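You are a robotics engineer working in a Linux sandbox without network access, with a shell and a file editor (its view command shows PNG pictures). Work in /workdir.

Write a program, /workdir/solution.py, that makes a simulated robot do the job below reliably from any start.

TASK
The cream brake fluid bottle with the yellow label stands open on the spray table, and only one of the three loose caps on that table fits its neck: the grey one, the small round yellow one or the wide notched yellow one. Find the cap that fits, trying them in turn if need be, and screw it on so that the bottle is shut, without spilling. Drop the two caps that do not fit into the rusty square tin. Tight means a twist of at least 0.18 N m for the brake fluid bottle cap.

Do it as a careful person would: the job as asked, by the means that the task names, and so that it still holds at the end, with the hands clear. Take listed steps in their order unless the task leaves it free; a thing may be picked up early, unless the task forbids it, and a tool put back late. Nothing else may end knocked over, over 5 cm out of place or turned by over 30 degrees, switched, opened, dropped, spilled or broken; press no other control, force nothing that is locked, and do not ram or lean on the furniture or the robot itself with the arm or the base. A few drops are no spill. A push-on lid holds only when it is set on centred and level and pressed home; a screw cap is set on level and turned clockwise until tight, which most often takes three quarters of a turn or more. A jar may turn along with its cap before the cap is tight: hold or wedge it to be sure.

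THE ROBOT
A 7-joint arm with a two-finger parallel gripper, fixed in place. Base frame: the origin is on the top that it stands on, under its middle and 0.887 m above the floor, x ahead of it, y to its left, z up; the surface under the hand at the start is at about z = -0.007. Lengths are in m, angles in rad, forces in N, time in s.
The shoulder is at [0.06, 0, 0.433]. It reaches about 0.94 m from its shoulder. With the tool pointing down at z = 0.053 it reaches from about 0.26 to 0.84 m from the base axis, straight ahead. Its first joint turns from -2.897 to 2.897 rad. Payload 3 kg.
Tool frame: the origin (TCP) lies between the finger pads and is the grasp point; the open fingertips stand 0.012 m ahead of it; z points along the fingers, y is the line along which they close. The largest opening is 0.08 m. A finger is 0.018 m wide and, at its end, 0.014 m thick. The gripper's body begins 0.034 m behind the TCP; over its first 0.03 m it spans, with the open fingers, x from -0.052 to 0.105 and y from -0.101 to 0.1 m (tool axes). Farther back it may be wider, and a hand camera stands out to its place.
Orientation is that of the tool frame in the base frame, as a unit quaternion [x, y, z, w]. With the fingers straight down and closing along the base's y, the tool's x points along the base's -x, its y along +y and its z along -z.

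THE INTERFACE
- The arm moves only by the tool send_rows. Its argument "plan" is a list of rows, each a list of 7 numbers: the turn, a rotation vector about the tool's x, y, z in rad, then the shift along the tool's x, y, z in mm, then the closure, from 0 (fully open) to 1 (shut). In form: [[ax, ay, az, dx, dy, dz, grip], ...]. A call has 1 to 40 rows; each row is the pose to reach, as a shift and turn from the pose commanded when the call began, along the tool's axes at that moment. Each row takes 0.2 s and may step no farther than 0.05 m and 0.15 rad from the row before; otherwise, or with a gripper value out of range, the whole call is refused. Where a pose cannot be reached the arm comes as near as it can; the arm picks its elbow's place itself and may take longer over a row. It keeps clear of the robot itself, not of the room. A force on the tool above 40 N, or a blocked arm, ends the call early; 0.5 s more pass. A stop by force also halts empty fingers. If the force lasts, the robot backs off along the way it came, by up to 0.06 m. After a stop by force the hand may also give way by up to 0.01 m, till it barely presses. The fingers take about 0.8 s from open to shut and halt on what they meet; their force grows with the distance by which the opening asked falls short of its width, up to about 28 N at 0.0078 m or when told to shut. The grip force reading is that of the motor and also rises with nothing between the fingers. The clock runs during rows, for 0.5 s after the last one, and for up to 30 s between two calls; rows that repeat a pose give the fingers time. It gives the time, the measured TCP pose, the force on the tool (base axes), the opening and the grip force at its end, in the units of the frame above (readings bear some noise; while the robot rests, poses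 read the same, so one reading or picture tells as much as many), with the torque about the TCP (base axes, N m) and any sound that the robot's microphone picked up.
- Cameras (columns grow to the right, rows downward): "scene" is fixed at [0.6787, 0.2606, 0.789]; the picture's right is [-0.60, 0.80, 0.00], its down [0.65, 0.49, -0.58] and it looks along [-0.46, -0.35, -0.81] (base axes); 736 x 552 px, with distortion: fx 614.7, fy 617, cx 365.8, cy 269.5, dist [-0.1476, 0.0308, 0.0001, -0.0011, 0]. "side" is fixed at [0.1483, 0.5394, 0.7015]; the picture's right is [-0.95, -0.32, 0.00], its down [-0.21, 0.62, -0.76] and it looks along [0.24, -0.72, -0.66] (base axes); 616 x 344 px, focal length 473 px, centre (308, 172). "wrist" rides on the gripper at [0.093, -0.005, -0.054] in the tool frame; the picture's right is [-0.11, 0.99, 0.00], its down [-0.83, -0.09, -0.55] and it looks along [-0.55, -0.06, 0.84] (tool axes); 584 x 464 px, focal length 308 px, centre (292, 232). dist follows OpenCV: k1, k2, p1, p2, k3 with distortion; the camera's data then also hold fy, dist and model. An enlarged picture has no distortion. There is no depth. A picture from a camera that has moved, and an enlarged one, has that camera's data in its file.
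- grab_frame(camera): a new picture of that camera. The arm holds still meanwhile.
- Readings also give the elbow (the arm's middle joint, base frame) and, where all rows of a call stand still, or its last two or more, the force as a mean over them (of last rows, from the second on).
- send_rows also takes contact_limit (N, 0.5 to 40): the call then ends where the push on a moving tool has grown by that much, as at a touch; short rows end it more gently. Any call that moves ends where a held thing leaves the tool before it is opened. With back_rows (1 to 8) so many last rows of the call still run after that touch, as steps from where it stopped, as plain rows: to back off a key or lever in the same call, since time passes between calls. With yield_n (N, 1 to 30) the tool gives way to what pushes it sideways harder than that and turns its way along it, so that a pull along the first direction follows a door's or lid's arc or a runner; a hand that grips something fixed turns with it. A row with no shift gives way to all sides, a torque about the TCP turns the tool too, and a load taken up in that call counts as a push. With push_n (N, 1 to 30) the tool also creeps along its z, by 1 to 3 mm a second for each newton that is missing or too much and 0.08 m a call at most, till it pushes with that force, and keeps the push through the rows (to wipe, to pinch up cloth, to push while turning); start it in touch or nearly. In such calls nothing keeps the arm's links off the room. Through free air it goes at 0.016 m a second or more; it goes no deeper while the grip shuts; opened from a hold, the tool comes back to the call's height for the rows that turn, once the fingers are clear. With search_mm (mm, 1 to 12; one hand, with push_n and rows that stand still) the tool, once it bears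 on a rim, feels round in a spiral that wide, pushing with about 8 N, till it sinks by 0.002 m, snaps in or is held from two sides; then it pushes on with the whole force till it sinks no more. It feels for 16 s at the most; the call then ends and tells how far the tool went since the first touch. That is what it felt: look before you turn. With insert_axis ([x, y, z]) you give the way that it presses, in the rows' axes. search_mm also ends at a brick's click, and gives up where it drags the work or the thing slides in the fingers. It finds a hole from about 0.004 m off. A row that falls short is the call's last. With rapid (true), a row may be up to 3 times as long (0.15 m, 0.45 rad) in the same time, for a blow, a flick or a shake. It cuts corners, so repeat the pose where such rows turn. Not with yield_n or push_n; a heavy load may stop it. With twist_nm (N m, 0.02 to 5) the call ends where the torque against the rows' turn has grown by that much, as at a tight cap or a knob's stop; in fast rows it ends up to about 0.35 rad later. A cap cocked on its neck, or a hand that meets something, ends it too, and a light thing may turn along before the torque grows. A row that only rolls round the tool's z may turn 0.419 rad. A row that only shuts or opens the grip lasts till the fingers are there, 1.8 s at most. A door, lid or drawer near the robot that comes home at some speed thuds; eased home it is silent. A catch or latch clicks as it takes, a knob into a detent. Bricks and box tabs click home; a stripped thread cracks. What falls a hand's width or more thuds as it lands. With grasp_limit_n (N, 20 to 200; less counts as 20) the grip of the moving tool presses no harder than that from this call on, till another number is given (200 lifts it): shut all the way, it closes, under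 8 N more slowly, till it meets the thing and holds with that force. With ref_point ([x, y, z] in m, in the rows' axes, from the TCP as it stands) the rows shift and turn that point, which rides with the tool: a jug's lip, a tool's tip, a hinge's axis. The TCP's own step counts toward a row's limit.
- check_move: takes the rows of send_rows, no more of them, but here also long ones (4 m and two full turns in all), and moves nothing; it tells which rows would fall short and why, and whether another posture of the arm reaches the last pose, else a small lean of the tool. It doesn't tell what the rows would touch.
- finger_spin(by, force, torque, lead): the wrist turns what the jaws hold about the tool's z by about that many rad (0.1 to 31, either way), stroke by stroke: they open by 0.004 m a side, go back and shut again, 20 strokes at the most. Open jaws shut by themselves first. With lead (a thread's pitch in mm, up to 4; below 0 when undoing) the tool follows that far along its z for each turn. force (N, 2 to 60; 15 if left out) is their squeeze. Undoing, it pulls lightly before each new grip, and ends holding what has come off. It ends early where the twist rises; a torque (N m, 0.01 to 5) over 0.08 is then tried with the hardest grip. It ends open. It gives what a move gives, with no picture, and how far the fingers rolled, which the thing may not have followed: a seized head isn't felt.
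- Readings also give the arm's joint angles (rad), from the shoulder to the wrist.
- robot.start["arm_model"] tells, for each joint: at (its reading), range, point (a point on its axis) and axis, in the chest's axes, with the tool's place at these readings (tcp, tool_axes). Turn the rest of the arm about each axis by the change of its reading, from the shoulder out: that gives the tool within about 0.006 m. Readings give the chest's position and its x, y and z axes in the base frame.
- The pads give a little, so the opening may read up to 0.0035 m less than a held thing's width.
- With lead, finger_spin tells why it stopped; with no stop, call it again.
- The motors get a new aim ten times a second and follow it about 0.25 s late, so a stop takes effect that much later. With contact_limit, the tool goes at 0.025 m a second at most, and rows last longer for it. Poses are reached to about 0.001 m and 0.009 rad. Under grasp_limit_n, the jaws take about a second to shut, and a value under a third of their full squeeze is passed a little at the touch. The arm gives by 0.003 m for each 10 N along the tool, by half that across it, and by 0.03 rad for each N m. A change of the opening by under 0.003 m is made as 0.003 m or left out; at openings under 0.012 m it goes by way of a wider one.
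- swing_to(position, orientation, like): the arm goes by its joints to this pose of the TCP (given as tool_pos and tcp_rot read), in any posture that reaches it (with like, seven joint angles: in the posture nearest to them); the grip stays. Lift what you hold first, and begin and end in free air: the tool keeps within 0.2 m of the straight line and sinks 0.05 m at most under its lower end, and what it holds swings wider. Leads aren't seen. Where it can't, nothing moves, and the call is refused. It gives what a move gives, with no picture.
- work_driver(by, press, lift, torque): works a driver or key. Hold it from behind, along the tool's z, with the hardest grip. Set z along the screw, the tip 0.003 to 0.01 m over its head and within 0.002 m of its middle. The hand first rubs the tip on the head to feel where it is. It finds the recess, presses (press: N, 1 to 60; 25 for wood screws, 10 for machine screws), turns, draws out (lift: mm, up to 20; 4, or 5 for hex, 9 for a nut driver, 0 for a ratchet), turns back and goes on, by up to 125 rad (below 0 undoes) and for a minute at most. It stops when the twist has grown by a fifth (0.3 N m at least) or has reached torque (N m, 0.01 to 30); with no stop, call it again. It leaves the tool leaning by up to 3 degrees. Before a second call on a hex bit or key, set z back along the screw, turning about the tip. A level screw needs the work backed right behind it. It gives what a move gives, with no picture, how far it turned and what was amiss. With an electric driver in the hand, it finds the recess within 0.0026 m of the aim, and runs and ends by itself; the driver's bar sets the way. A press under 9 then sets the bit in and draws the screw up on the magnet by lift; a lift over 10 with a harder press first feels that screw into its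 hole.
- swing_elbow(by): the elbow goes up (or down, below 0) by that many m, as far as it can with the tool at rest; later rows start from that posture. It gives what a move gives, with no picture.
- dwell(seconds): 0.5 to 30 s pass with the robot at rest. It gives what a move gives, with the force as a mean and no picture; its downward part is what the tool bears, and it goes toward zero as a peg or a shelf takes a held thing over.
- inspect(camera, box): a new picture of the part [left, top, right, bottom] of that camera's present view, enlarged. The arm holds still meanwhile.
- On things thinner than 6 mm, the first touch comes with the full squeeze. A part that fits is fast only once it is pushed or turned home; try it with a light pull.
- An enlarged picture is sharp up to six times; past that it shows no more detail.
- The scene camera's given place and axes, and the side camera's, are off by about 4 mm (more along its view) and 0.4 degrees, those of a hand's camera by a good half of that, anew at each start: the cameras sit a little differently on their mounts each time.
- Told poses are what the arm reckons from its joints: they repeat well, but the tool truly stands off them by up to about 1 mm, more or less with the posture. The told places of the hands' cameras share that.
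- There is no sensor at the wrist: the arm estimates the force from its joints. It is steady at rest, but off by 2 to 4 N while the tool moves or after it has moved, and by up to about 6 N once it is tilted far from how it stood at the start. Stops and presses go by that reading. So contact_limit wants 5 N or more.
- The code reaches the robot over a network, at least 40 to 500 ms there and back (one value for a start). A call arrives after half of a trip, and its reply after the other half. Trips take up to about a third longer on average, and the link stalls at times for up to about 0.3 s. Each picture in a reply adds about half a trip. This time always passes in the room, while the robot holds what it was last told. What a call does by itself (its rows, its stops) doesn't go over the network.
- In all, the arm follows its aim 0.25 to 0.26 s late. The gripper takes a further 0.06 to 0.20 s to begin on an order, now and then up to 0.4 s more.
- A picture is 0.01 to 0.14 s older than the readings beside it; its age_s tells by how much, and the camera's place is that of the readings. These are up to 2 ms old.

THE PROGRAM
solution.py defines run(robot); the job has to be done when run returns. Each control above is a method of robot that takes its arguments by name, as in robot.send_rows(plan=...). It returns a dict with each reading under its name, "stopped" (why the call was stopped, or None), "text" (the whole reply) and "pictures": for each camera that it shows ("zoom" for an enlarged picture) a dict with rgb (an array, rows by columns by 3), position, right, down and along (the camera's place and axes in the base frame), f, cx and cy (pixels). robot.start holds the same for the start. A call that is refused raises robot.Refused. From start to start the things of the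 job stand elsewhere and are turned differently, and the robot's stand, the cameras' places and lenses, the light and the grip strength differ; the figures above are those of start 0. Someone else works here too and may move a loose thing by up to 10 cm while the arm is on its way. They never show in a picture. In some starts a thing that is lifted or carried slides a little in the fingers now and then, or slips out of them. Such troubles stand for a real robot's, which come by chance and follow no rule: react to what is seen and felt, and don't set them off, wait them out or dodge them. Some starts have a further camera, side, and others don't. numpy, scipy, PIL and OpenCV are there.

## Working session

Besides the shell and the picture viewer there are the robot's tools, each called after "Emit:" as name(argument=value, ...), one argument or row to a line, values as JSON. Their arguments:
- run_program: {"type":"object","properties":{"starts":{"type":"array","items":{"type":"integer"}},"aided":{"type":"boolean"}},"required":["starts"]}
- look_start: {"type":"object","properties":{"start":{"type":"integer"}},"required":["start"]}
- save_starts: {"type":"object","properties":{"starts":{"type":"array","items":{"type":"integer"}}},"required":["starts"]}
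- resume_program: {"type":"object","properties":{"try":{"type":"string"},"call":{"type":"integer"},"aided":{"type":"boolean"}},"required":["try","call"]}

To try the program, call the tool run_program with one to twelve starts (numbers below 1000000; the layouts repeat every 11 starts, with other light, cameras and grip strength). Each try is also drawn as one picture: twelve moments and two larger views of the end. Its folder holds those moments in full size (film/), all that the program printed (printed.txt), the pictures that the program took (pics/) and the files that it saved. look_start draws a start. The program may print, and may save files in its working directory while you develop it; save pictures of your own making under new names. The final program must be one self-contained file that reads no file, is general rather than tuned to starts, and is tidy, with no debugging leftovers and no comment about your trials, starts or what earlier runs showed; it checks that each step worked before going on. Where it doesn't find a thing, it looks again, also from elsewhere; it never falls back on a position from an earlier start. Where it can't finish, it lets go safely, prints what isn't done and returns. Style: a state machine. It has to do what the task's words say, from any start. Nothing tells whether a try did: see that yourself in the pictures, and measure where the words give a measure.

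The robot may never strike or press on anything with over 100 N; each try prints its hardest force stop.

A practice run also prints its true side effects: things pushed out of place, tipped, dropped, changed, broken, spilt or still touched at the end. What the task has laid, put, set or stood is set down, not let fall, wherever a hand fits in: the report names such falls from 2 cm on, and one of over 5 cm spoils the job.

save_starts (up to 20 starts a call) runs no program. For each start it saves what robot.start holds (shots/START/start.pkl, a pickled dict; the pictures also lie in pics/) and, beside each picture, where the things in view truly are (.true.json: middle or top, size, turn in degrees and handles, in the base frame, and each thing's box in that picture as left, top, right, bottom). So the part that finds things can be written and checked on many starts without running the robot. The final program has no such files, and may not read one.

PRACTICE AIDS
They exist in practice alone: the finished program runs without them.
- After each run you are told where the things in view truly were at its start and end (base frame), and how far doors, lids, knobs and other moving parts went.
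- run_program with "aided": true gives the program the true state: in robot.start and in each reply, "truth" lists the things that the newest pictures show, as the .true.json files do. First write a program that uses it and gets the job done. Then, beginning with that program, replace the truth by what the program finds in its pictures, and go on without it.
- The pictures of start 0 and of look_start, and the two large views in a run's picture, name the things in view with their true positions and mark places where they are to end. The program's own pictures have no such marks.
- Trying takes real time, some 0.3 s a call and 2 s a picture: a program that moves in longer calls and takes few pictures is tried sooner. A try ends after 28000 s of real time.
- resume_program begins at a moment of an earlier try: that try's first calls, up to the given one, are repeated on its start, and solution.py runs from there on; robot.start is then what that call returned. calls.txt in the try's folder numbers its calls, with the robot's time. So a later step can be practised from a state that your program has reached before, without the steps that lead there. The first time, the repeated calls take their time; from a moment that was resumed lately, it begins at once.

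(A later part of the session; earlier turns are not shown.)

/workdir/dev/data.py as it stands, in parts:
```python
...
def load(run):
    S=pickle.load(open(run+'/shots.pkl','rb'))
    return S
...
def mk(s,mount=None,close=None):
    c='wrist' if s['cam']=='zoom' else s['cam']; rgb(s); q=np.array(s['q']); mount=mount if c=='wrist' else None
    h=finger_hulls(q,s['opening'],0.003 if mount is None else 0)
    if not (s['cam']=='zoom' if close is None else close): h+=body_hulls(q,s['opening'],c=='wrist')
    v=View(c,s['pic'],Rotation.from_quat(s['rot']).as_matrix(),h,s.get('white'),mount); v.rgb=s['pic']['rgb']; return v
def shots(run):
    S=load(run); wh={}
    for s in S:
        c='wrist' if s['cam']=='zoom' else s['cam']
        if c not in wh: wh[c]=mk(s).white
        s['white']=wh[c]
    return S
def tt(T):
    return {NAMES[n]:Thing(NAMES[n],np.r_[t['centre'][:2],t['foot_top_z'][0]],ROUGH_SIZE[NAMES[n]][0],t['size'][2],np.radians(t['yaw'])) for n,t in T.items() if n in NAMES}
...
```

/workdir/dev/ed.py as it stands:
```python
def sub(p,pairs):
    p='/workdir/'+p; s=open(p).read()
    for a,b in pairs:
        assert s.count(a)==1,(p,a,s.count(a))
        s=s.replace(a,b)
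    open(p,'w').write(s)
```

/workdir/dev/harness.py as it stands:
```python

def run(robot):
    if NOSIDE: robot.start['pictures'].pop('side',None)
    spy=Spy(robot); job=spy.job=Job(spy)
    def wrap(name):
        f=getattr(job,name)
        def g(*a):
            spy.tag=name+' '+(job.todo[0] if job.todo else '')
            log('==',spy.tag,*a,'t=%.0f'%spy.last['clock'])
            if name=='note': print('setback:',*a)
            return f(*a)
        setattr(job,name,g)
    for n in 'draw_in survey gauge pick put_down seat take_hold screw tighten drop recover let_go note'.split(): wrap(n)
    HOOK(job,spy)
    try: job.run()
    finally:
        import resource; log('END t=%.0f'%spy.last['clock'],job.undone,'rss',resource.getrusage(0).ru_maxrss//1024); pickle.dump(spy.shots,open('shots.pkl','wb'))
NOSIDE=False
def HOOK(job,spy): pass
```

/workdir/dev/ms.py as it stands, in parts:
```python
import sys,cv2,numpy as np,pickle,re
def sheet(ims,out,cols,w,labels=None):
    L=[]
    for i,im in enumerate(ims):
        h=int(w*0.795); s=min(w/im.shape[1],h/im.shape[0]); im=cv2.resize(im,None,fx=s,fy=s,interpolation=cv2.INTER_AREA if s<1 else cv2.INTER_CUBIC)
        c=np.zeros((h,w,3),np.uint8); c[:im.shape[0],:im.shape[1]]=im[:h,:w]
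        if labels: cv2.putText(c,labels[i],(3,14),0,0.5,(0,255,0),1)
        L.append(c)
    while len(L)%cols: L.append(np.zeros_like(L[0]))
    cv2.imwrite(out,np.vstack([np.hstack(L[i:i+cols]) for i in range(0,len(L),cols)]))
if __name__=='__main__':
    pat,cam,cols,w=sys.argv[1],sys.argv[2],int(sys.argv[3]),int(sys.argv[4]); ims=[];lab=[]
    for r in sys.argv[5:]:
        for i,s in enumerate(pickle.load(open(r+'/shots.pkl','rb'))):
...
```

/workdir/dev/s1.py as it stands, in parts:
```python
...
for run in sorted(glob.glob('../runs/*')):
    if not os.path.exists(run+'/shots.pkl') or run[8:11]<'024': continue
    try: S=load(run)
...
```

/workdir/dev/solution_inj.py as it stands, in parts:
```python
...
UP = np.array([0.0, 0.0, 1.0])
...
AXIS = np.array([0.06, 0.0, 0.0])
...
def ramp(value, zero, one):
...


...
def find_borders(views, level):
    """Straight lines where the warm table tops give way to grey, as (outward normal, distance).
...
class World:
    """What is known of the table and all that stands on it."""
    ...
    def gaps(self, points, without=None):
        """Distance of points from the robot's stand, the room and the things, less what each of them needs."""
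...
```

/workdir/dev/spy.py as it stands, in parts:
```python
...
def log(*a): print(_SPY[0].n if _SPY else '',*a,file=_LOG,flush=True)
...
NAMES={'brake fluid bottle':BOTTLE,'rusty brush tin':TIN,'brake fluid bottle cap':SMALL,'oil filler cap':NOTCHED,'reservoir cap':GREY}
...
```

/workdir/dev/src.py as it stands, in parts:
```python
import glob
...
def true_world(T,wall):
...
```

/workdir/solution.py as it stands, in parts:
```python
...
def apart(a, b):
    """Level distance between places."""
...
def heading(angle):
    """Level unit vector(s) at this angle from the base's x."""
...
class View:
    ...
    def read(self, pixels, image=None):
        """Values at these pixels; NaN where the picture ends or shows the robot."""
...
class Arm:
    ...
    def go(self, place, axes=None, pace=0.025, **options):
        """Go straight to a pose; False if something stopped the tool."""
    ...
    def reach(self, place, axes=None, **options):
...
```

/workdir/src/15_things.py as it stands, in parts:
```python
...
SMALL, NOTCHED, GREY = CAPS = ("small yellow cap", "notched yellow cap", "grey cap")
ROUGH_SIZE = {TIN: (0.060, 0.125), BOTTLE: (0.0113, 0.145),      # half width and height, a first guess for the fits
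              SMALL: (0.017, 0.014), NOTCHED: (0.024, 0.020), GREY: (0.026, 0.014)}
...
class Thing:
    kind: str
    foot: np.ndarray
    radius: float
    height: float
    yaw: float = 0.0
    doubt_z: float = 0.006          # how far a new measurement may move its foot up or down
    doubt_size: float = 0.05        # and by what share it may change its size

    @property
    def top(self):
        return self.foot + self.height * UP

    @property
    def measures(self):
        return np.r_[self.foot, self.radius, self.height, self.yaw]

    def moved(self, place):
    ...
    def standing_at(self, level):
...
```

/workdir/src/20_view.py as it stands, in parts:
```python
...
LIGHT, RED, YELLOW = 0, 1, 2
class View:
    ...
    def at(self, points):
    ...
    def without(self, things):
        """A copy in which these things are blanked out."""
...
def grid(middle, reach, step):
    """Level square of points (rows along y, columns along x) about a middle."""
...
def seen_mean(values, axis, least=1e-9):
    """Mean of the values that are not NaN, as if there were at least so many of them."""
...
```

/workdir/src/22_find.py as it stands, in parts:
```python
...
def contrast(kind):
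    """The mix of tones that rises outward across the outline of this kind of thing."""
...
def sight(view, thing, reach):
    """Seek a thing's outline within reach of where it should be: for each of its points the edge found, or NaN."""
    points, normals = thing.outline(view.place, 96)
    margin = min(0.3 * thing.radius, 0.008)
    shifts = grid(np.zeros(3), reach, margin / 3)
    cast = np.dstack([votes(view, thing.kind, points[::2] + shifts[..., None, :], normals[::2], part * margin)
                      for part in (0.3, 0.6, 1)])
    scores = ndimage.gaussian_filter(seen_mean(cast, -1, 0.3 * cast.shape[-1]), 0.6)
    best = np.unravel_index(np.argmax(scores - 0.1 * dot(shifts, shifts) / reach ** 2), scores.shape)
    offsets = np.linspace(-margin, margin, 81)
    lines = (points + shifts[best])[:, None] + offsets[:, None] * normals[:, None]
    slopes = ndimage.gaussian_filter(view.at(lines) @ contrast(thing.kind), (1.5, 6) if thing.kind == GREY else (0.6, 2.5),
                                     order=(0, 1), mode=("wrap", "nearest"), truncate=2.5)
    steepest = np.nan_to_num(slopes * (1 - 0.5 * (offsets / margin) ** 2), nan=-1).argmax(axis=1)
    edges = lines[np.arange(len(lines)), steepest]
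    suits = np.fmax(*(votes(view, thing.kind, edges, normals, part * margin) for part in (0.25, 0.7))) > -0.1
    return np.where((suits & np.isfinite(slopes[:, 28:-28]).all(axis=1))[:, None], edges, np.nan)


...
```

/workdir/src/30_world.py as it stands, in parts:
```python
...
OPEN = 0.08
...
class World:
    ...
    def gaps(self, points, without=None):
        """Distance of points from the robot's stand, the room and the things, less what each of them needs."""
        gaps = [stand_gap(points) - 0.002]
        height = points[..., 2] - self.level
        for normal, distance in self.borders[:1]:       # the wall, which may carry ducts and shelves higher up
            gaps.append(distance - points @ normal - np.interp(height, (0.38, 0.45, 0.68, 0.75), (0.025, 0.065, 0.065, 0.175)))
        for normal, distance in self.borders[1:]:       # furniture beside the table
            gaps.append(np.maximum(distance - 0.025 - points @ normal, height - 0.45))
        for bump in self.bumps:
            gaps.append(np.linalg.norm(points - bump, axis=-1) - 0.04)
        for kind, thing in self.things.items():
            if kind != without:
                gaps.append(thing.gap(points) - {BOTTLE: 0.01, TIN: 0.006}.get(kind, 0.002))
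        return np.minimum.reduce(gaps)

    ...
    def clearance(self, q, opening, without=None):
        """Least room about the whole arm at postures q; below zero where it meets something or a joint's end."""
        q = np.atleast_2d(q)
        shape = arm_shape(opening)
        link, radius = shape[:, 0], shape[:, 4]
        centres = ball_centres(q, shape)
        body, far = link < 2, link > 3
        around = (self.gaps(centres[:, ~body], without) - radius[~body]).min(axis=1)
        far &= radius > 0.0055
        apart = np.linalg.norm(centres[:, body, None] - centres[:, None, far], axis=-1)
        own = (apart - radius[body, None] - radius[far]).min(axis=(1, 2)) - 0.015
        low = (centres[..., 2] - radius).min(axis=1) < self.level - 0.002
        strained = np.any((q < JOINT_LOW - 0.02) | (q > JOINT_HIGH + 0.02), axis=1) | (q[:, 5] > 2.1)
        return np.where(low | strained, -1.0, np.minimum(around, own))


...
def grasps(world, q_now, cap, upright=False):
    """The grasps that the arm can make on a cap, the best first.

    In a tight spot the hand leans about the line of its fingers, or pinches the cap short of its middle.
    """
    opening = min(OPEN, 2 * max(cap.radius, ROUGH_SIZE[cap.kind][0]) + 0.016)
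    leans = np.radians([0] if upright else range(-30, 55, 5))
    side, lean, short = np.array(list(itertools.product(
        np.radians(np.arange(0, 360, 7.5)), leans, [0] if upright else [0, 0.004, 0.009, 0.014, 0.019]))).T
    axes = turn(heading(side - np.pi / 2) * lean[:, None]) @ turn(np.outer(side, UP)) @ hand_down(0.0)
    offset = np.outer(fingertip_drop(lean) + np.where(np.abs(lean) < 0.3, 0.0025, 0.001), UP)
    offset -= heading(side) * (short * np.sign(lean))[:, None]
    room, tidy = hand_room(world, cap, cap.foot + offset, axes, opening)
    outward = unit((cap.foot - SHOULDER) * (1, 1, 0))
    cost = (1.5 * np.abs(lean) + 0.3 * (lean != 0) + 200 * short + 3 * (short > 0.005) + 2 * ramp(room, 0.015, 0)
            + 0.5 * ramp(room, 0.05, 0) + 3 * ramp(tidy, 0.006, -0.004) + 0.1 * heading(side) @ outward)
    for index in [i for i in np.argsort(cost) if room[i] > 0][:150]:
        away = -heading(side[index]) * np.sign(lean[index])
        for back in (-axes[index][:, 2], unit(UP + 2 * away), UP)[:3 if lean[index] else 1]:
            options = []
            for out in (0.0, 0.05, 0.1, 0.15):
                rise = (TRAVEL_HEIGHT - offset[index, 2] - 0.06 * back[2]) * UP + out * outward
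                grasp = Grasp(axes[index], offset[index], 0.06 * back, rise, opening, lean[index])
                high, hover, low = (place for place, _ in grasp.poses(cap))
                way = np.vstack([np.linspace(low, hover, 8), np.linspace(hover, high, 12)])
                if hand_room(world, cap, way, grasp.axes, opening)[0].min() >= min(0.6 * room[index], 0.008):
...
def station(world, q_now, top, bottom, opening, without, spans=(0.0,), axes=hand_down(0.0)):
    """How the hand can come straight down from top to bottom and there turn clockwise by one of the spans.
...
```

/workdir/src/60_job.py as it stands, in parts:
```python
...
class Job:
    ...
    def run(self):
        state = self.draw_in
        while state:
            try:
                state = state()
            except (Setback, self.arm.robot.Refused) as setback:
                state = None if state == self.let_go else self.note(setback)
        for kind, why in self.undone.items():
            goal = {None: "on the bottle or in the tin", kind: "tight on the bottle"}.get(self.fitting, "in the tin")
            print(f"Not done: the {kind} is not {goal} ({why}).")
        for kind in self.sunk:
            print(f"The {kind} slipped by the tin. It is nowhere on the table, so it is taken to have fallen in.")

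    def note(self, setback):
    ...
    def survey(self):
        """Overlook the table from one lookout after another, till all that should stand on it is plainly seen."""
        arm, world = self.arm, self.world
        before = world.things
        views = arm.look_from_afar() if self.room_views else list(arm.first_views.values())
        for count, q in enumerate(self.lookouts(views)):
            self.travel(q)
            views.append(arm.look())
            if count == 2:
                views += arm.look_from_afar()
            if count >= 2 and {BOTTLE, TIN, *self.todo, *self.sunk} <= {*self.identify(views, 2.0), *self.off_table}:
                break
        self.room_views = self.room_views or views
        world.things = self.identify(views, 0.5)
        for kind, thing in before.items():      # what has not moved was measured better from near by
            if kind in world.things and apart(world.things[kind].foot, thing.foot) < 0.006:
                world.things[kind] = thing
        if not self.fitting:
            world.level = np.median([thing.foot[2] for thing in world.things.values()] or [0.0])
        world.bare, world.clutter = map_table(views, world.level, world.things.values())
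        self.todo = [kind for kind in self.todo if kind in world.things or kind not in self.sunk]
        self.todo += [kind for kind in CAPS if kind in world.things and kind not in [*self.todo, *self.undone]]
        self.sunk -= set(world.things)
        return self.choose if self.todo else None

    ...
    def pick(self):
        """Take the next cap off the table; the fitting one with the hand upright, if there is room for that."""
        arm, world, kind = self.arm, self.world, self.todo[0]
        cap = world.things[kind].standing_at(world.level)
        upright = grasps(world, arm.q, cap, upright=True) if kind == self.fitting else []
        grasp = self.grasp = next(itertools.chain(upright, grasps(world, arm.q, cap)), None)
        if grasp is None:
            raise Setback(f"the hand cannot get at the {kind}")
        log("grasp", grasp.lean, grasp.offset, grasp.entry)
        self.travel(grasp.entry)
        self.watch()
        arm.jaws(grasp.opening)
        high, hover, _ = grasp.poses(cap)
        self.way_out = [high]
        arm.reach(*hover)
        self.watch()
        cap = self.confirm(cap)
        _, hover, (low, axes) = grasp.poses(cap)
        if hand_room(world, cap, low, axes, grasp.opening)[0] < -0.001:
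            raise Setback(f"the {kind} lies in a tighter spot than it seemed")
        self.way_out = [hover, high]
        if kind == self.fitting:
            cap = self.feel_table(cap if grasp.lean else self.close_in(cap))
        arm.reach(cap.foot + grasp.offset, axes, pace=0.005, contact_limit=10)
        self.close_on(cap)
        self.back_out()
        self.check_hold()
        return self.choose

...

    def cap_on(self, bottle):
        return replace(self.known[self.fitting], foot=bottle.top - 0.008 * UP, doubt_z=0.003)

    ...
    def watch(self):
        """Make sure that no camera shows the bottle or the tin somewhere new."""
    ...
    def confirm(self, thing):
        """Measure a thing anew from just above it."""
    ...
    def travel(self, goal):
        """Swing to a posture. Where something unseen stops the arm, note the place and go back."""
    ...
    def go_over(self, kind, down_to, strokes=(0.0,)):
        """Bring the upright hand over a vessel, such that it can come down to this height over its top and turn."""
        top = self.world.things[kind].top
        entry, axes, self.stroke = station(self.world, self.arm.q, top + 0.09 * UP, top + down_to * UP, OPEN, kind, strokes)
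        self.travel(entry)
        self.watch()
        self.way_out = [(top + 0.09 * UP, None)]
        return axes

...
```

```bash
cd /workdir && ls runs | cut -c1-3 | uniq -c | tr '\n' ' '; echo; grep -l INJECT runs/*/log.txt | tr '\n' ' '; for r in $(grep -l INJECT runs/*/log.txt); do ls -la $(dirname $r)/shots.pkl 2>&1 | awk '{print $5,$9}'; done
```

```text
      1 002       1 003       1 004       1 005       1 006       1 007       1 008       1 009       1 010       1 013       1 014       1 015       1 016       2 017       1 018       1 019       1 020      11 021       1 022       1 023       1 024       1 025       1 026       1 027       1 028       1 029       2 030       9 031      11 032      12 033      12 034       1 035      12 036      12 037      12 038 
runs/034_start39/log.txt runs/034_start40/log.txt runs/034_start41/log.txt runs/034_start42/log.txt runs/034_start43/log.txt runs/034_start45/log.txt runs/034_start46/log.txt runs/034_start50/log.txt runs/036_start43/log.txt runs/036_start44/log.txt runs/036_start52/log.txt runs/036_start53/log.txt runs/036_start54/log.txt runs/036_start55/log.txt runs/036_start56/log.txt runs/036_start57/log.txt runs/036_start58/log.txt runs/036_start59/log.txt runs/036_start60/log.txt runs/036_start61/log.txt 82786328 runs/034_start39/shots.pkl
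71739307 runs/034_start40/shots.pkl
129957871 runs/034_start41/shots.pkl
115086370 runs/034_start42/shots.pkl
97044616 runs/034_start43/shots.pkl
122062704 runs/034_start45/shots.pkl
46026423 runs/034_start46/shots.pkl
79756954 runs/034_start50/shots.pkl
135165642 runs/036_start43/shots.pkl
135986336 runs/036_start44/shots.pkl
No directory
147841192 runs/036_start53/shots.pkl
219485628 runs/036_start54/shots.pkl
175384129 runs/036_start55/shots.pkl
No directory
200364485 runs/036_start57/shots.pkl
180168960 runs/036_start58/shots.pkl
170051489 runs/036_start59/shots.pkl
130619374 runs/036_start60/shots.pkl
205664902 runs/036_start61/shots.pkl
```

```bash
cd /workdir/dev && sed -i "/ndim==3: continue/d; s/run\[8:11\]<'024'/run[8:11]<'031'/" s1.py && python3 s1.py
```

```text
034_start45 70 7 oil filler cap [0.41  0.154 0.411] h 413 18 tin 414
034_start45 101 7 oil filler cap [0.41  0.154 0.415] h 417 20 tin 414
034_start45 111 7 oil filler cap [-0.322  0.556  0.024] h 26 90 tin 427
036_start43 102 7 reservoir cap [ 0.341 -0.054  0.022] h 27 105 tin 252
036_start43 116 7 reservoir cap [ 0.343 -0.199  0.011] h 16 162 tin 390
036_start44 87 9 oil filler cap [0.549 0.116 0.019] h 26 90 tin 101
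036_start44 131 7 reservoir cap [0.324 0.185 0.012] h 19 170 tin 226
036_start44 149 7 oil filler cap [0.549 0.116 0.019] h 26 90 tin 101
036_start54 58 7 oil filler cap [0.699 0.217 0.206] h 211 180 tin 273
036_start54 101 9 oil filler cap [0.656 0.327 0.014] h 19 160 tin 271
036_start55 193 10 reservoir cap [0.811 0.097 0.028] h 35 73 tin 325
036_start57 101 8 oil filler cap [ 0.511 -0.225  0.207] h 207 177 tin 122
036_start57 127 8 reservoir cap [ 0.129 -0.476  0.041] h 41 7 tin 346
036_start60 116 7 oil filler cap [0.466 0.228 0.201] h 210 180 tin 150
038_start74 87 9 reservoir cap [0.369 0.295 0.019] h 25 56 tin 118
678
```

```bash
cd /workdir/dev && cat > s2.py <<'E'
from data import *
import os
out=pickle.load(open('/tmp/surveys.pkl','rb'))
pos={('034_start45',111),('036_start43',102),('036_start44',87),('036_start44',149),('036_start55',193),('036_start57',127),('038_start74',87),('036_start54',101),('036_start44',131),('036_start43',116)}
cases=[]; byrun={}
for run,g0,g,n,c,tilt,intin,askew,lv in out:
    if (run[8:],g[0]) in pos and askew and not intin: byrun.setdefault(run,[]).append((g0,g,n,c,1,lv))
for run in sorted({o[0] for o in out if o[0][8:11]>='036'}):
    for n in ('oil filler cap','reservoir cap'):
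        L=[o for o in out if o[0]==run and o[3]==n and o[6] and o[4][2]<0.1]
        if L: o=L[-1]; byrun.setdefault(run,[]).append((o[1],o[2],n,o[4],0,o[8]))
os.makedirs('/tmp/cs',exist_ok=True); k=0
for run,L in sorted(byrun.items()):
    S=shots(run)
    def pack(i):
        s=dict(S[i]); s['pic']=dict(s['pic'])
        if s['pic']['rgb'].ndim==3: s['pic']['rgb']=cv2.imencode('.jpg',s['pic']['rgb'],[1,97])[1]
        return s
    for g0,g,n,c,p,lv in L:
        pickle.dump(dict(run=run[8:],before=[pack(i) for i in g0],now=[pack(i) for i in g],n=n,c=c,pos=p,lv=lv),open('/tmp/cs/%d_%03d.pkl'%(p,k),'wb')); k+=1
print(k)
E
python3 s2.py; cat > s3.py <<'E'
from data import *
def own_share(views, points, kind, least):
    out=[]
    for view in views:
        t=view.at(points)
        out.append(ramp(t@contrast(GREY),0.12,0.04) if kind==GREY else ramp(t[...,YELLOW],0.3,0.5))
    return np.array(out)
def stray(views, earlier, like, world):
    best=0,like
    for h in (0.02,0.03,0.045):
        points=grid(like.foot+h*UP,0.8,0.005)
        now=seen_mean(own_share(views,points,like.kind,0),0,3)
        was=1-seen_mean(1-own_share(earlier,points,like.kind,0),0,1)
        gain=ndimage.uniform_filter(now-ndimage.maximum_filter(ndimage.uniform_filter(was,3),3),3)*(world.gaps(points)>0)
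        i=np.unravel_index(gain.argmax(),gain.shape)
        if gain[i]>best[0]: best=gain[i],points[i],now[i],was[i]
    return best
for f in sorted(glob.glob('/tmp/cs/%s*.pkl'%sys.argv[1]),reverse=True):
    C=pickle.load(open(f,'rb')); k=NAMES[C['n']]
    B=[mk(s,s['mount']) for s in C['before']]; N=[mk(s,s['mount']) for s in C['now']]
    w=World(); w.level=C['lv']; w.things={a:b for a,b in tt(C['now'][-1]['T']).items() if a!=k}
    w.borders=find_borders(B,w.level)
    N=[v.without(w.things.values()) for v in N]
    B=[v.without([t for t in tt(C['before'][-1]['T']).values() if t.kind not in CAPS]) for v in B]
    t0=time.time(); g,p,a,b=stray(N,B,Thing(k,AXIS+w.level*UP,*ROUGH_SIZE[k]),w)
    print(f[8:],C['run'],k[:5],'gain %.2f now %.2f was %.2f'%(g,a,b),p,'err',np.round(1000*(p-C['c'])),'%.1fs'%(time.time()-t0))
E
python3 s3.py ''
```

```text
66
1_048.pkl 038_start74 grey  gain 0.79 now 1.00 was 0.06 [0.37  0.28  0.014] err [  1. -15.  -5.] 0.3s
1_012.pkl 036_start57 grey  gain 1.00 now 1.00 was 0.00 [ 0.12 -0.47  0.03] err [ -9.   6. -11.] 0.3s
1_011.pkl 036_start55 grey  gain 1.00 now 1.00 was 0.00 [0.82  0.075 0.013] err [  9. -22. -15.] 0.3s
1_010.pkl 036_start54 notch gain 1.00 now 1.00 was 0.00 [0.64  0.305 0.04 ] err [-16. -22.  26.] 0.3s
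1_007.pkl 036_start44 notch gain 1.00 now 1.00 was 0.00 [0.555 0.11  0.038] err [ 6. -6. 19.] 0.3s
1_006.pkl 036_start44 grey  gain 1.00 now 1.00 was 0.00 [0.315 0.175 0.013] err [ -9. -10.   1.] 0.3s
1_005.pkl 036_start44 notch gain 1.00 now 1.00 was 0.00 [0.56  0.105 0.013] err [ 11. -11.  -6.] 0.3s
1_004.pkl 036_start44 notch gain 1.00 now 1.00 was 0.00 [0.55  0.11  0.013] err [ 1. -6. -6.] 0.3s
1_002.pkl 036_start43 grey  gain 1.00 now 1.00 was 0.00 [ 0.34  -0.205  0.015] err [-3. -6.  4.] 0.2s
1_001.pkl 036_start43 grey  gain 1.00 now 1.00 was 0.00 [ 0.31  -0.08   0.015] err [-31. -26.  -7.] 0.3s
1_000.pkl 034_start45 notch gain 0.33 now 0.33 was 0.00 [-0.31   0.55   0.043] err [12. -6. 19.] 0.3s
0_065.pkl 038_start82 grey  gain 0.36 now 1.00 was 0.33 [0.145 0.63  0.036] err [-232.  512.   36.] 0.2s
0_064.pkl 038_start82 notch gain 0.20 now 0.50 was 0.29 [ 0.465 -0.195  0.036] err [ 146. -336.   33.] 0.3s
0_063.pkl 038_start81 grey  gain 0.59 now 0.65 was 0.00 [-0.35   0.605  0.039] err [-553.   44.   36.] 0.3s
0_062.pkl 038_start81 notch gain 0.12 now 0.32 was 0.05 [0.56  0.8   0.039] err [369. 292.  18.] 0.3s
0_061.pkl 038_start80 grey  gain 0.67 now 0.67 was 0.00 [-0.16   0.535  0.028] err [-339.  143.    2.] 0.2s
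0_060.pkl 038_start80 notch gain 0.38 now 0.70 was 0.22 [ 0.235 -0.19   0.018] err [  57. -532.    8.] 0.2s
0_059.pkl 038_start79 grey  gain 0.37 now 0.40 was 0.00 [0.265 0.08  0.045] err [-170.  402.   21.] 0.2s
0_058.pkl 038_start79 notch gain 0.09 now 0.32 was 0.22 [ 0.345 -0.55   0.045] err [-110. -232.   33.] 0.2s
0_057.pkl 038_start78 grey  gain 0.33 now 0.33 was 0.00 [-0.14  -0.165  0.028] err [-137. -471.   21.] 0.3s
0_056.pkl 038_start78 notch gain 0.10 now 0.29 was 0.06 [0.67  0.245 0.043] err [615. -71.  33.] 0.3s
0_055.pkl 038_start77 grey  gain 0.35 now 1.00 was 0.50 [0.305 0.51  0.013] err [-197.  469.   -3.] 0.3s
0_054.pkl 038_start77 notch gain 0.12 now 0.52 was 0.35 [0.73  0.065 0.038] err [236.  -3.  33.] 0.3s
0_053.pkl 038_start76 grey  gain 0.65 now 0.67 was 0.00 [0.365 0.595 0.015] err [-28. 412.  -8.] 0.3s
0_052.pkl 038_start76 notch gain 0.18 now 0.50 was 0.29 [ 0.495 -0.15   0.04 ] err [  61. -333.   33.] 0.3s
0_051.pkl 038_start75 grey  gain 0.31 now 0.33 was 0.00 [0.725 0.28  0.044] err [334. 116.  16.] 0.2s
0_050.pkl 038_start75 notch gain 0.14 now 0.40 was 0.25 [ 0.43  -0.115  0.044] err [  38. -272.   33.] 0.3s
0_049.pkl 038_start74 notch gain 0.17 now 0.19 was 0.00 [0.43  0.69  0.039] err [192. 326.  33.] 0.3s
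0_047.pkl 038_start73 grey  gain 0.33 now 0.33 was 0.00 [-0.115  0.55   0.025] err [-601.  563.    1.] 0.3s
0_046.pkl 038_start73 notch gain 0.37 now 0.65 was 0.25 [-0.16  -0.485  0.015] err [-649. -468.    8.] 0.3s
0_045.pkl 038_start72 grey  gain 0.42 now 0.61 was 0.00 [0.39  0.62  0.038] err [-131.  651.   23.] 0.3s
0_044.pkl 038_start72 notch gain 0.33 now 0.33 was 0.00 [ 0.245 -0.29   0.038] err [-295. -295.   33.] 0.3s
0_043.pkl 038_start67 grey  gain 0.41 now 0.75 was 0.40 [0.54  0.37  0.018] err [537.  58.  11.] 0.3s
0_042.pkl 038_start67 notch gain 0.23 now 0.34 was 0.11 [0.64  0.365 0.043] err [581.  53.  33.] 0.3s
0_041.pkl 037_start71 grey  gain 0.32 now 0.33 was 0.00 [ 0.185 -0.22   0.021] err [-167. -344.    1.] 0.3s
0_040.pkl 037_start71 notch gain 0.05 now 0.39 was 0.30 [0.71  0.075 0.021] err [354. -55.  18.] 0.3s
0_039.pkl 037_start70 grey  gain 0.50 now 0.50 was 0.00 [-0.215 -0.205  0.024] err [-421. -775.    2.] 0.3s
0_038.pkl 037_start70 notch gain 0.20 now 0.17 was 0.00 [0.48  0.145 0.039] err [ 261. -380.   33.] 0.3s
0_037.pkl 037_start69 grey  gain 0.66 now 0.67 was 0.00 [-0.065  0.67   0.018] err [-267.  289.   -8.] 0.3s
0_036.pkl 037_start69 notch gain 0.11 now 0.44 was 0.25 [0.47  0.205 0.043] err [ 304. -156.   33.] 0.3s
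0_035.pkl 037_start68 grey  gain 0.43 now 0.50 was 0.00 [0.435 0.485 0.02 ] err [ -4. 808.  -9.] 0.3s
0_034.pkl 037_start68 notch gain 0.14 now 0.31 was 0.10 [-0.23 -0.53  0.02] err [-670. -205.    8.] 0.3s
0_033.pkl 037_start66 grey  gain 0.31 now 0.33 was 0.00 [-0.035 -0.2    0.023] err [-519. -230.   21.] 0.2s
0_032.pkl 037_start66 notch gain 0.13 now 0.28 was 0.05 [ 0.095 -0.29   0.013] err [-413. -351.   -8.] 0.3s
0_031.pkl 037_start65 grey  gain 0.67 now 0.67 was 0.00 [0.45 0.58 0.04] err [-75. 405.  20.] 0.3s
0_030.pkl 037_start65 notch gain 0.25 now 0.50 was 0.25 [ 0.495 -0.145  0.04 ] err [ -11. -313.   33.] 0.3s
0_029.pkl 037_start64 grey  gain 0.49 now 1.00 was 0.50 [ 0.02  -0.37   0.044] err [-414. -556.   17.] 0.3s
0_028.pkl 037_start64 notch gain 0.14 now 0.74 was 0.53 [-0.14  -0.245  0.044] err [-530. -403.   33.] 0.3s
0_027.pkl 037_start63 grey  gain 0.33 now 0.33 was 0.00 [-0.12   0.635  0.014] err [-356.  325.   11.] 0.3s
0_026.pkl 037_start63 notch gain 0.24 now 0.31 was 0.00 [-0.165 -0.235  0.039] err [-431. -586.   18.] 0.3s
0_025.pkl 037_start62 grey  gain 0.33 now 0.33 was 0.00 [0.61  0.36  0.015] err [179. 301.  11.] 0.3s
0_024.pkl 037_start62 notch gain 0.20 now 0.40 was 0.17 [-0.095 -0.255  0.04 ] err [-572. -288.   33.] 0.3s
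0_023.pkl 037_start56 grey  gain 0.40 now 1.00 was 0.60 [0.56  0.55  0.028] err [505. 221.  21.] 0.3s
0_022.pkl 037_start56 notch gain 0.14 now 0.36 was 0.23 [0.64  0.405 0.043] err [639. 107.  33.] 0.3s
0_021.pkl 037_start52 grey  gain 0.50 now 1.00 was 0.50 [ 0.23  -0.265  0.039] err [ -42. -635.   25.] 0.3s
0_020.pkl 037_start52 notch gain 0.16 now 0.80 was 0.59 [-0.115 -0.24   0.039] err [-352. -593.   33.] 0.3s
0_019.pkl 036_start61 grey  gain 0.33 now 0.33 was 0.00 [0.595 0.37  0.038] err [ 41. 396.  36.] 0.3s
0_018.pkl 036_start60 notch gain 0.21 now 0.67 was 0.40 [ 0.455 -0.185  0.036] err [ 105. -317.  -61.] 0.3s
0_017.pkl 036_start59 grey  gain 0.37 now 0.50 was 0.00 [-0.105  0.565  0.024] err [-317.   36.   21.] 0.3s
0_016.pkl 036_start59 notch gain 0.16 now 0.16 was 0.00 [ 0.175 -0.245  0.014] err [ -38. -734.   -1.] 0.3s
0_015.pkl 036_start58 grey  gain 0.33 now 0.33 was 0.00 [-0.21   0.685  0.018] err [-363.  350.   11.] 0.3s
0_014.pkl 036_start58 notch gain 0.14 now 0.35 was 0.20 [ 0.345 -0.28   0.018] err [ 140. -635.    8.] 0.3s
0_013.pkl 036_start57 notch gain 0.18 now 0.23 was 0.00 [0.605 0.55  0.02 ] err [160. 884.   8.] 0.3s
0_009.pkl 036_start53 notch gain 0.10 now 0.29 was 0.17 [ 0.44  -0.115  0.044] err [  49. -239.   33.] 0.3s
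0_008.pkl 036_start44 grey  gain 0.50 now 0.64 was 0.00 [0.175 0.57  0.038] err [-315.  538.   36.] 0.3s
0_003.pkl 036_start43 grey  gain 0.60 now 1.00 was 0.33 [0.405 0.59  0.015] err [-26. 409.  11.] 0.3s
```

```bash
cd /workdir/dev && cat > s3.py <<'E'
from data import *
def find_stray(views, earlier, like, allowed):
    def own_colour(pictures, points):
        tones = np.array([view.at(points) @ contrast(like.kind) for view in pictures])
        return ramp(tones, 0.12, 0.04) if like.kind == GREY else ramp(tones, -0.3, -0.5)

    def gain(points):
        was = 1 - seen_mean(1 - own_colour(earlier, points), 0, 1)
        was = ndimage.maximum_filter(ndimage.uniform_filter(was, 3), 3)
        return ndimage.uniform_filter(seen_mean(own_colour(views, points), 0, 5) - was, 3) * allowed(points)

    points = np.array([grid(like.foot + height * UP, 0.8, 0.005) for height in np.arange(0.01, 0.06, 0.007)])
    gains = np.array([gain(layer) for layer in points])
    blobs, _ = ndimage.label(gains >= TH * gains.max())
    body = points[blobs == blobs.flat[gains.argmax()]]
    middle = body.mean(axis=0)
    u,s,v=np.linalg.svd((body - middle)[:, :2], full_matrices=False)
    x, y = v[0]
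    return gains.max(), middle, np.degrees(np.arctan2(y, x))%180, len(body), s/np.sqrt(len(body))*1000
TH=float(sys.argv[2]); ims=[]
for f in sorted(glob.glob('/tmp/cs/%s*.pkl'%sys.argv[1]),reverse=True):
    C=pickle.load(open(f,'rb')); k=NAMES[C['n']]
    B=[mk(s,s['mount']) for s in C['before']]; N=[mk(s,s['mount']) for s in C['now']]
    w=World(); w.level=C['lv']; w.things={a:b for a,b in tt(C['now'][-1]['T']).items() if a!=k}
    w.borders=find_borders(B,w.level)
    N=[v.without(w.things.values()) for v in N]
    B=[v.without([t for t in tt(C['before'][-1]['T']).values() if t.kind not in CAPS and len(sys.argv)>3]) for v in B]
    t0=time.time(); g,p,a,n,s=find_stray(N,B,Thing(k,AXIS+w.level*UP,*ROUGH_SIZE[k]),lambda p:w.gaps(p)>0)
    t=C['now'][-1]['T'][C['n']]
    print(f[8:],C['run'],k[:5],'gain %.2f'%g,'err',np.round(1000*(p-C['c'])),'yaw %.0f'%a,n,s.round(),t.get('tilt'),t['yaw'],t['size'],'%.1fs'%(time.time()-t0)) if C['pos'] else print('%.2f'%g,end=' ')
if C['pos']: print(t)
E
python3 s3.py 1 0.8;python3 s3.py 1 0.65; python3 s3.py 0 0.8
```

```text
1_048.pkl 038_start74 grey  gain 0.74 err [ 2. -2. -3.] yaw 164 81 [8. 6.] 56 -30.0 [0.052, 0.052, 0.014] 0.8s
1_012.pkl 036_start57 grey  gain 1.00 err [-1.  2.  0.] yaw 86 255 [11.  9.] 7 -68.0 [0.052, 0.052, 0.014] 0.7s
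1_011.pkl 036_start55 grey  gain 0.60 err [ -7. -10.  -4.] yaw 140 234 [22.  7.] 73 -81.0 [0.052, 0.052, 0.014] 0.8s
1_010.pkl 036_start54 notch gain 0.80 err [-8. -6.  6.] yaw 50 301 [13. 10.] 160 -77.0 [0.052, 0.052, 0.02] 0.8s
1_007.pkl 036_start44 notch gain 0.82 err [-2.  2.  6.] yaw 134 239 [13.  5.] 90 -43.0 [0.052, 0.052, 0.02] 0.8s
1_006.pkl 036_start44 grey  gain 1.00 err [-9.  3. -2.] yaw 129 168 [11. 10.] 170 45.0 [0.052, 0.052, 0.014] 0.7s
1_005.pkl 036_start44 notch gain 0.93 err [-1.  3.  6.] yaw 134 170 [12.  4.] 90 -43.0 [0.052, 0.052, 0.02] 0.7s
1_004.pkl 036_start44 notch gain 0.94 err [-1.  3.  7.] yaw 134 162 [12.  4.] 90 -43.0 [0.052, 0.052, 0.02] 0.8s
1_002.pkl 036_start43 grey  gain 1.00 err [ 3. -4.  2.] yaw 162 183 [10. 10.] 162 -141.0 [0.052, 0.052, 0.014] 0.7s
1_001.pkl 036_start43 grey  gain 1.00 err [-28. -18. -10.] yaw 153 153 [10.  9.] 105 -34.0 [0.052, 0.052, 0.014] 0.7s
1_000.pkl 034_start45 notch gain 0.20 err [11.  1.  6.] yaw 169 368 [19.  8.] 90 13.0 [0.052, 0.052, 0.02] 0.7s
{'name': 'oil filler cap', 'centre': [-0.322, 0.556, 0.024], 'size': [0.052, 0.052, 0.02], 'yaw': 13.0, 'tilt': 90, 'foot_top_z': [-0.011, 0.059]}
1_048.pkl 038_start74 grey  gain 0.74 err [-5.  6.  2.] yaw 124 252 [15.  7.] 56 -30.0 [0.052, 0.052, 0.014] 0.8s
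1_012.pkl 036_start57 grey  gain 1.00 err [-1.  1. -1.] yaw 74 367 [12. 11.] 7 -68.0 [0.052, 0.052, 0.014] 0.7s
1_011.pkl 036_start55 grey  gain 0.60 err [-17.  -4.   1.] yaw 143 378 [27.  8.] 73 -81.0 [0.052, 0.052, 0.014] 0.7s
1_010.pkl 036_start54 notch gain 0.80 err [-8. -7.  7.] yaw 50 439 [16. 11.] 160 -77.0 [0.052, 0.052, 0.02] 0.7s
1_007.pkl 036_start44 notch gain 0.82 err [-2.  2.  6.] yaw 130 345 [15.  7.] 90 -43.0 [0.052, 0.052, 0.02] 0.7s
1_006.pkl 036_start44 grey  gain 1.00 err [-7.  4.  2.] yaw 23 291 [12. 11.] 170 45.0 [0.052, 0.052, 0.014] 0.7s
1_005.pkl 036_start44 notch gain 0.93 err [-2.  2.  6.] yaw 131 294 [14.  6.] 90 -43.0 [0.052, 0.052, 0.02] 0.7s
1_004.pkl 036_start44 notch gain 0.94 err [-2.  3.  6.] yaw 131 293 [14.  6.] 90 -43.0 [0.052, 0.052, 0.02] 0.8s
1_002.pkl 036_start43 grey  gain 1.00 err [ 3. -3.  4.] yaw 126 270 [11. 11.] 162 -141.0 [0.052, 0.052, 0.014] 0.7s
1_001.pkl 036_start43 grey  gain 1.00 err [-28. -17.  -8.] yaw 96 226 [11. 10.] 105 -34.0 [0.052, 0.052, 0.014] 0.7s
1_000.pkl 034_start45 notch gain 0.20 err [11. -0.  6.] yaw 172 463 [20.  9.] 90 13.0 [0.052, 0.052, 0.02] 0.7s
{'name': 'oil filler cap', 'centre': [-0.322, 0.556, 0.024], 'size': [0.052, 0.052, 0.02], 'yaw': 13.0, 'tilt': 90, 'foot_top_z': [-0.011, 0.059]}
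0.19 0.14 0.35 0.12 0.40 0.22 0.38 0.15 0.27 0.13 0.25 0.16 0.39 0.21 0.20 0.14 0.19 0.22 0.23 0.28 0.33 0.25 0.12 0.20 0.18 0.40 0.27 0.40 0.16 0.32 0.09 0.20 0.10 0.40 0.30 0.18 0.18 0.21 0.17 0.22 0.20 0.33 0.13 0.26 0.18 0.28 0.51 0.31 0.12 0.20 0.08 0.21 0.17 0.31 0.45 
```

```bash
cd /workdir && cp -r src /tmp/src_before_stray && cat >> src/22_find.py <<'E'


def find_stray(views, earlier, like, gaps):
    """Search for a fallen cap that may lie askew, as a lump of its colour where the earlier pictures show none.

    Gives how plain the lump is, from 0 to 1, and the cap, with its yaw along the lump's longest level line.
    """
    def own_colour(pictures, points):
        tones = np.array([view.at(points) @ contrast(like.kind) for view in pictures])
        return ramp(tones, 0.12, 0.04) if like.kind == GREY else ramp(tones, -0.3, -0.5)

    def gain(points):
        was = 1 - seen_mean(1 - own_colour(earlier, points), 0, 1)
        was = ndimage.maximum_filter(ndimage.uniform_filter(was, 3), 3)
        return ndimage.uniform_filter(seen_mean(own_colour(views, points), 0, 5) - was, 3) * (gaps(points) > 0)

    layers = np.array([grid(like.foot + height * UP, 0.8, 0.005) for height in np.arange(0.01, 0.06, 0.007)])
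    gains = np.array([gain(layer) for layer in layers])
    lumps, _ = ndimage.label(gains >= 0.65 * gains.max())
    lump = layers[lumps == lumps.flat[gains.argmax()]]
    middle = lump.mean(axis=0)
    x, y = np.linalg.svd((lump - middle)[:, :2], full_matrices=False)[2][0]
    foot = np.r_[middle[:2], max(middle[2] - 0.018, like.foot[2])]
    return gains.max(), replace(like, foot=foot, yaw=np.arctan2(y, x), askew=True)
E
cat > /tmp/e.py <<'E'
import sys; sys.path.insert(0,'/workdir/dev')
from ed import sub
sub('src/15_things.py',[("""    doubt_size: float = 0.05        # and by what share it may change its size
""","""    doubt_size: float = 0.05        # and by what share it may change its size
    askew: bool = False             # a cap that does not lie flat on the table; its place is known only roughly
""")])
sub('src/22_find.py',[("""    slopes = ndimage.gaussian_filter(view.at(lines) @ contrast(thing.kind), (1.5, 6) if thing.kind == GREY else (0.6, 2.5),
                                     order=(0, 1), mode=("wrap", "nearest"), truncate=2.5)
""","""    blur = (1.5, 6) if thing.kind == GREY else (0.6, 2.5)
    slopes = ndimage.gaussian_filter(view.at(lines) @ contrast(thing.kind), blur, order=(0, 1),
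                                     mode=("wrap", "nearest"), truncate=2.5)
""")])
sub('src/30_world.py',[
("""    opening = min(OPEN, 2 * max(cap.radius, ROUGH_SIZE[cap.kind][0]) + 0.016)
""","""    opening = OPEN if cap.askew else min(OPEN, 2 * max(cap.radius, ROUGH_SIZE[cap.kind][0]) + 0.016)
"""),
("""+ 0.1 * heading(side) @ outward)
""","""+ 0.1 * heading(side) @ outward
            + 4 * cap.askew * np.cos(side - cap.yaw) ** 2)
"""),
("""            gaps.append(distance - points @ normal - np.interp(height, (0.38, 0.45, 0.68, 0.75), (0.025, 0.065, 0.065, 0.175)))
""","""            need = np.interp(height, (0.38, 0.45, 0.68, 0.75), (0.025, 0.065, 0.065, 0.175))
            gaps.append(distance - need - points @ normal)
"""),
("""        apart = np.linalg.norm(centres[:, body, None] - centres[:, None, far], axis=-1)
        own = (apart - radius""","""        between = np.linalg.norm(centres[:, body, None] - centres[:, None, far], axis=-1)
        own = (between - radius"""),
])
sub('src/60_job.py',[
("""            print(f"The {kind} slipped by the tin. It is nowhere on the table, so it is taken to have fallen in.")
""","""            print(f"Not confirmed: the {kind} slipped by the tin and is not in sight; it has probably fallen in.")
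"""),
("""            if kind in world.things and apart(world.things[kind].foot, thing.foot) < 0.006:
                world.things[kind] = thing
        if not self.fitting:
            world.level""","""            if kind in world.things and not thing.askew and apart(world.things[kind].foot, thing.foot) < 0.006:
                world.things[kind] = thing
        if self.fitting:
            self.seek_strays(views)
        else:
            world.level"""),
("""        cap = world.things[kind].standing_at(world.level)
""","""        cap = world.things[kind]
        cap = cap if cap.askew else cap.standing_at(world.level)
"""),
("""        cap = self.confirm(cap)
        _, hover""","""        cap = cap if cap.askew else self.confirm(cap)
        _, hover"""),
("""        arm.reach(cap.foot + grasp.offset, axes, pace=0.005, contact_limit=10)
""","""        arm.go(cap.foot + grasp.offset, axes, pace=0.005, contact_limit=10)
"""),
("""    def cap_on(self, bottle):
""","""    def seek_strays(self, views):
        \"\"\"A cap for the tin that is missing may have come to rest on its edge or against something.\"\"\"
        world = self.world
        for kind in sorted({*self.todo, *self.sunk} - {*world.things, *self.off_table, self.fitting}):
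            like = replace(self.known[kind], foot=AXIS + world.level * UP)
            unexplained = [view.without(world.things.values()) for view in views]
            plain, cap = find_stray(unexplained, self.room_views, like, world.gaps)
            log("stray", "%.2f" % plain, cap)
            if plain > 0.58:
                world.things[kind] = cap

    def cap_on(self, bottle):
"""),
("""        top = self.world.things[kind].top
        entry, axes, self.stroke = station(self.world, self.arm.q, top + 0.09 * UP, top + down_to * UP, OPEN, kind, strokes)
        self.travel(entry)
        self.watch()
        self.way_out = [(top + 0.09 * UP, None)]
""","""        high, low = self.world.things[kind].top + np.outer((0.09, down_to), UP)
        entry, axes, self.stroke = station(self.world, self.arm.q, high, low, OPEN, kind, strokes)
        self.travel(entry)
        self.watch()
        self.way_out = [(high, None)]
"""),
])
E
python3 /tmp/e.py
cat > build <<'E'
#!/usr/bin/env python3
import sys,glob,re,ast,os
os.chdir('/workdir')
final=sys.argv[1:]==['final']
files=sorted(glob.glob('src/*.py'))+([] if final else ['dev/spy.py','dev/harness.py']+sys.argv[1:])
s='\n\n\n'.join(open(f).read().strip('\n') for f in files)+'\n'
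if final: s=''.join(l for l in s.splitlines(True) if not re.match(r'\s*(log\(|\w+\.info ?=)',l))
ast.parse(s); open('solution.py','w').write(s); print(s.count('\n'),'lines')
E
sed -i '1,/^def ramp/{/^$/d}' src/21_room.py && sed -i '1i # ---------------------------------------------------------------- the table and the room\n' src/21_room.py
./build final; awk 'length>120{print FILENAME": "FNR}' solution.py; python3 -m pyflakes solution.py; python3 -m pycodestyle --max-line-length=120 solution.py | head; ./build
```

```text
1395 lines
1461 lines
python3.13: No module named pyflakes
python3.13: No module named pycodestyle
```

Emit:
run_program(
  starts=[74,83,84,85,86,87],
  aided=true,
)

```text
start 74: the program ran to its end; ended at 371 s after 262 calls; force stops 1, the hardest at 48 N; side effects: none; picture: runs/039_start74/film.png
truly, at the start (base frame, m): brake fluid bottle middle [0.093, 0.317, 0.066], turned 137.0 degrees; reservoir cap middle [0.16, 0.038, 0.001], turned 10.0 degrees; rusty brush tin middle [0.263, 0.346, 0.056], turned 99.0 degrees; oil filler cap middle [0.156, 0.49, 0.004], turned 64.0 degrees
truly, at the end (base frame, m): brake fluid bottle middle [0.092, 0.314, 0.066], turned 120.0 degrees; reservoir cap middle [0.282, 0.395, 0.022], turned 6.0 degrees; rusty brush tin middle [0.263, 0.346, 0.056], turned 99.0 degrees; oil filler cap middle [0.263, 0.35, 0.006], turned 41.0 degrees; brake fluid bottle cap middle [0.092, 0.314, 0.136], turned -88.0 degrees
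truly, parts that move: spray table right drawer slides from 0 (shut) to 336 (open) mm: 0 at the start, 0 to 0 on the way, 0 at the end; infrared lamp head turns from 0 (shut) to 65 (open) degrees: 65 at the start, 65 to 65 on the way, 65 at the end

start 83: the program ran to its end; ended at 327 s after 255 calls; force stops 1, the hardest at 43 N; side effects: none; picture: runs/039_start83/film.png
truly, at the start (base frame, m): brake fluid bottle middle [0.34, -0.146, 0.066], turned 61.0 degrees; reservoir cap middle [0.208, -0.197, 0.0], turned -12.0 degrees; rusty brush tin middle [0.539, 0.003, 0.056], turned 124.0 degrees; oil filler cap middle [0.359, 0.069, 0.003], turned 67.0 degrees; primer foam pad middle [0.34, -0.337, 0.011]; brake fluid bottle cap middle [0.324, -0.253, 0.0], turned -18.0 degrees
truly, at the end (base frame, m): brake fluid bottle middle [0.339, -0.144, 0.066], turned 36.0 degrees; reservoir cap middle [0.539, 0.003, 0.022], turned 41.0 degrees; rusty brush tin middle [0.539, 0.003, 0.056], turned 124.0 degrees
truly, parts that move: curing oven door turns from 0 (shut) to 105 (open) degrees: 0 at the start, 0 to 0 on the way, 0 at the end

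start 84: the program ran to its end; ended at 368 s after 244 calls; force stops 0; side effects: none; picture: runs/039_start84/film.png
truly, at the start (base frame, m): brake fluid bottle middle [0.448, -0.285, 0.068], turned -83.0 degrees; reservoir cap middle [0.277, -0.153, 0.002], turned -41.0 degrees; rusty brush tin middle [0.49, -0.016, 0.058], turned 104.0 degrees; oil filler cap middle [0.294, 0.035, 0.005], turned 7.0 degrees
truly, at the end (base frame, m): brake fluid bottle middle [0.446, -0.284, 0.068], turned -94.0 degrees; reservoir cap middle [0.485, -0.015, 0.024], turned -4.0 degrees; rusty brush tin middle [0.49, -0.016, 0.058], turned 104.0 degrees
truly, parts that move: spray table left drawer slides from 0 (shut) to 336 (open) mm: 0 at the start, 0 to 0 on the way, 0 at the end

start 85: the program ran to its end; ended at 498 s after 293 calls; force stops 0; side effects: none; picture: runs/039_start85/film.png
truly, at the start (base frame, m): brake fluid bottle middle [0.093, 0.317, 0.066], turned 137.0 degrees; reservoir cap middle [0.16, 0.038, 0.001], turned 10.0 degrees; rusty brush tin middle [0.263, 0.346, 0.056], turned 99.0 degrees; oil filler cap middle [0.156, 0.49, 0.004], turned 64.0 degrees; waxing sponge middle [0.437, 0.197, 0.011]; sanding block middle [0.396, 0.342, 0.009], turned -80.0 degrees; primer foam pad middle [0.42, -0.002, 0.011]; brake fluid bottle cap middle [0.281, 0.006, 0.001], turned -46.0 degrees
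truly, at the end (base frame, m): brake fluid bottle middle [0.092, 0.316, 0.066], turned 111.0 degrees; rusty brush tin middle [0.263, 0.346, 0.056], turned 99.0 degrees; oil filler cap middle [0.262, 0.355, 0.006], turned 26.0 degrees
truly, parts that move: spray table right drawer slides from 0 (shut) to 336 (open) mm: 0 at the start, 0 to 0 on the way, 0 at the end
setback: the cap slipped out of the fingers
Not confirmed: the notched yellow cap slipped by the tin and is not in sight; it has probably fallen in.

start 86: the program ran to its end; ended at 426 s after 287 calls; force stops 0; side effects: none; picture: runs/039_start86/film.png
truly, at the start (base frame, m): brake fluid bottle middle [0.551, 0.059, 0.071], turned 148.0 degrees; reservoir cap middle [0.272, -0.065, 0.006], turned -89.0 degrees; rusty brush tin middle [0.391, 0.161, 0.061], turned 64.0 degrees; oil filler cap middle [0.268, 0.051, 0.009], turned -61.0 degrees
truly, at the end (base frame, m): brake fluid bottle middle [0.548, 0.06, 0.071], turned 136.0 degrees; reservoir cap middle [0.389, 0.167, 0.021], turned -63.0 degrees; rusty brush tin middle [0.391, 0.161, 0.061], turned 64.0 degrees
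setback: the cap slipped out of the fingers

start 87: the program ran to its end; ended at 647 s after 361 calls; force stops 0; side effects: none; picture: runs/039_start87/film.png
truly, at the start (base frame, m): brake fluid bottle middle [0.485, 0.016, 0.068], turned 45.0 degrees; reservoir cap middle [0.243, -0.121, 0.002], turned -82.0 degrees; rusty brush tin middle [0.428, 0.182, 0.058], turned -38.0 degrees; oil filler cap middle [0.36, 0.063, 0.005], turned 13.0 degrees; primer foam pad middle [0.338, -0.351, 0.013]; brake fluid bottle cap middle [0.242, -0.203, 0.002], turned -20.0 degrees; waxing sponge middle [0.488, -0.217, 0.013]
truly, at the end (base frame, m): brake fluid bottle middle [0.483, 0.017, 0.068], turned 29.0 degrees; reservoir cap middle [0.434, 0.157, 0.004], turned 17.0 degrees; rusty brush tin middle [0.428, 0.182, 0.058], turned -38.0 degrees; oil filler cap middle [0.443, 0.208, 0.007], turned 27.0 degrees
truly, parts that move: curing oven door turns from 0 (shut) to 105 (open) degrees: 0 at the start, 0 to 0 on the way, 0 at the end
setback: the cap had to be set down
setback: stopped in row 3: the held thing left the tool; the commanded pose is now the measured one
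setback: the notched yellow cap is not where it was
```

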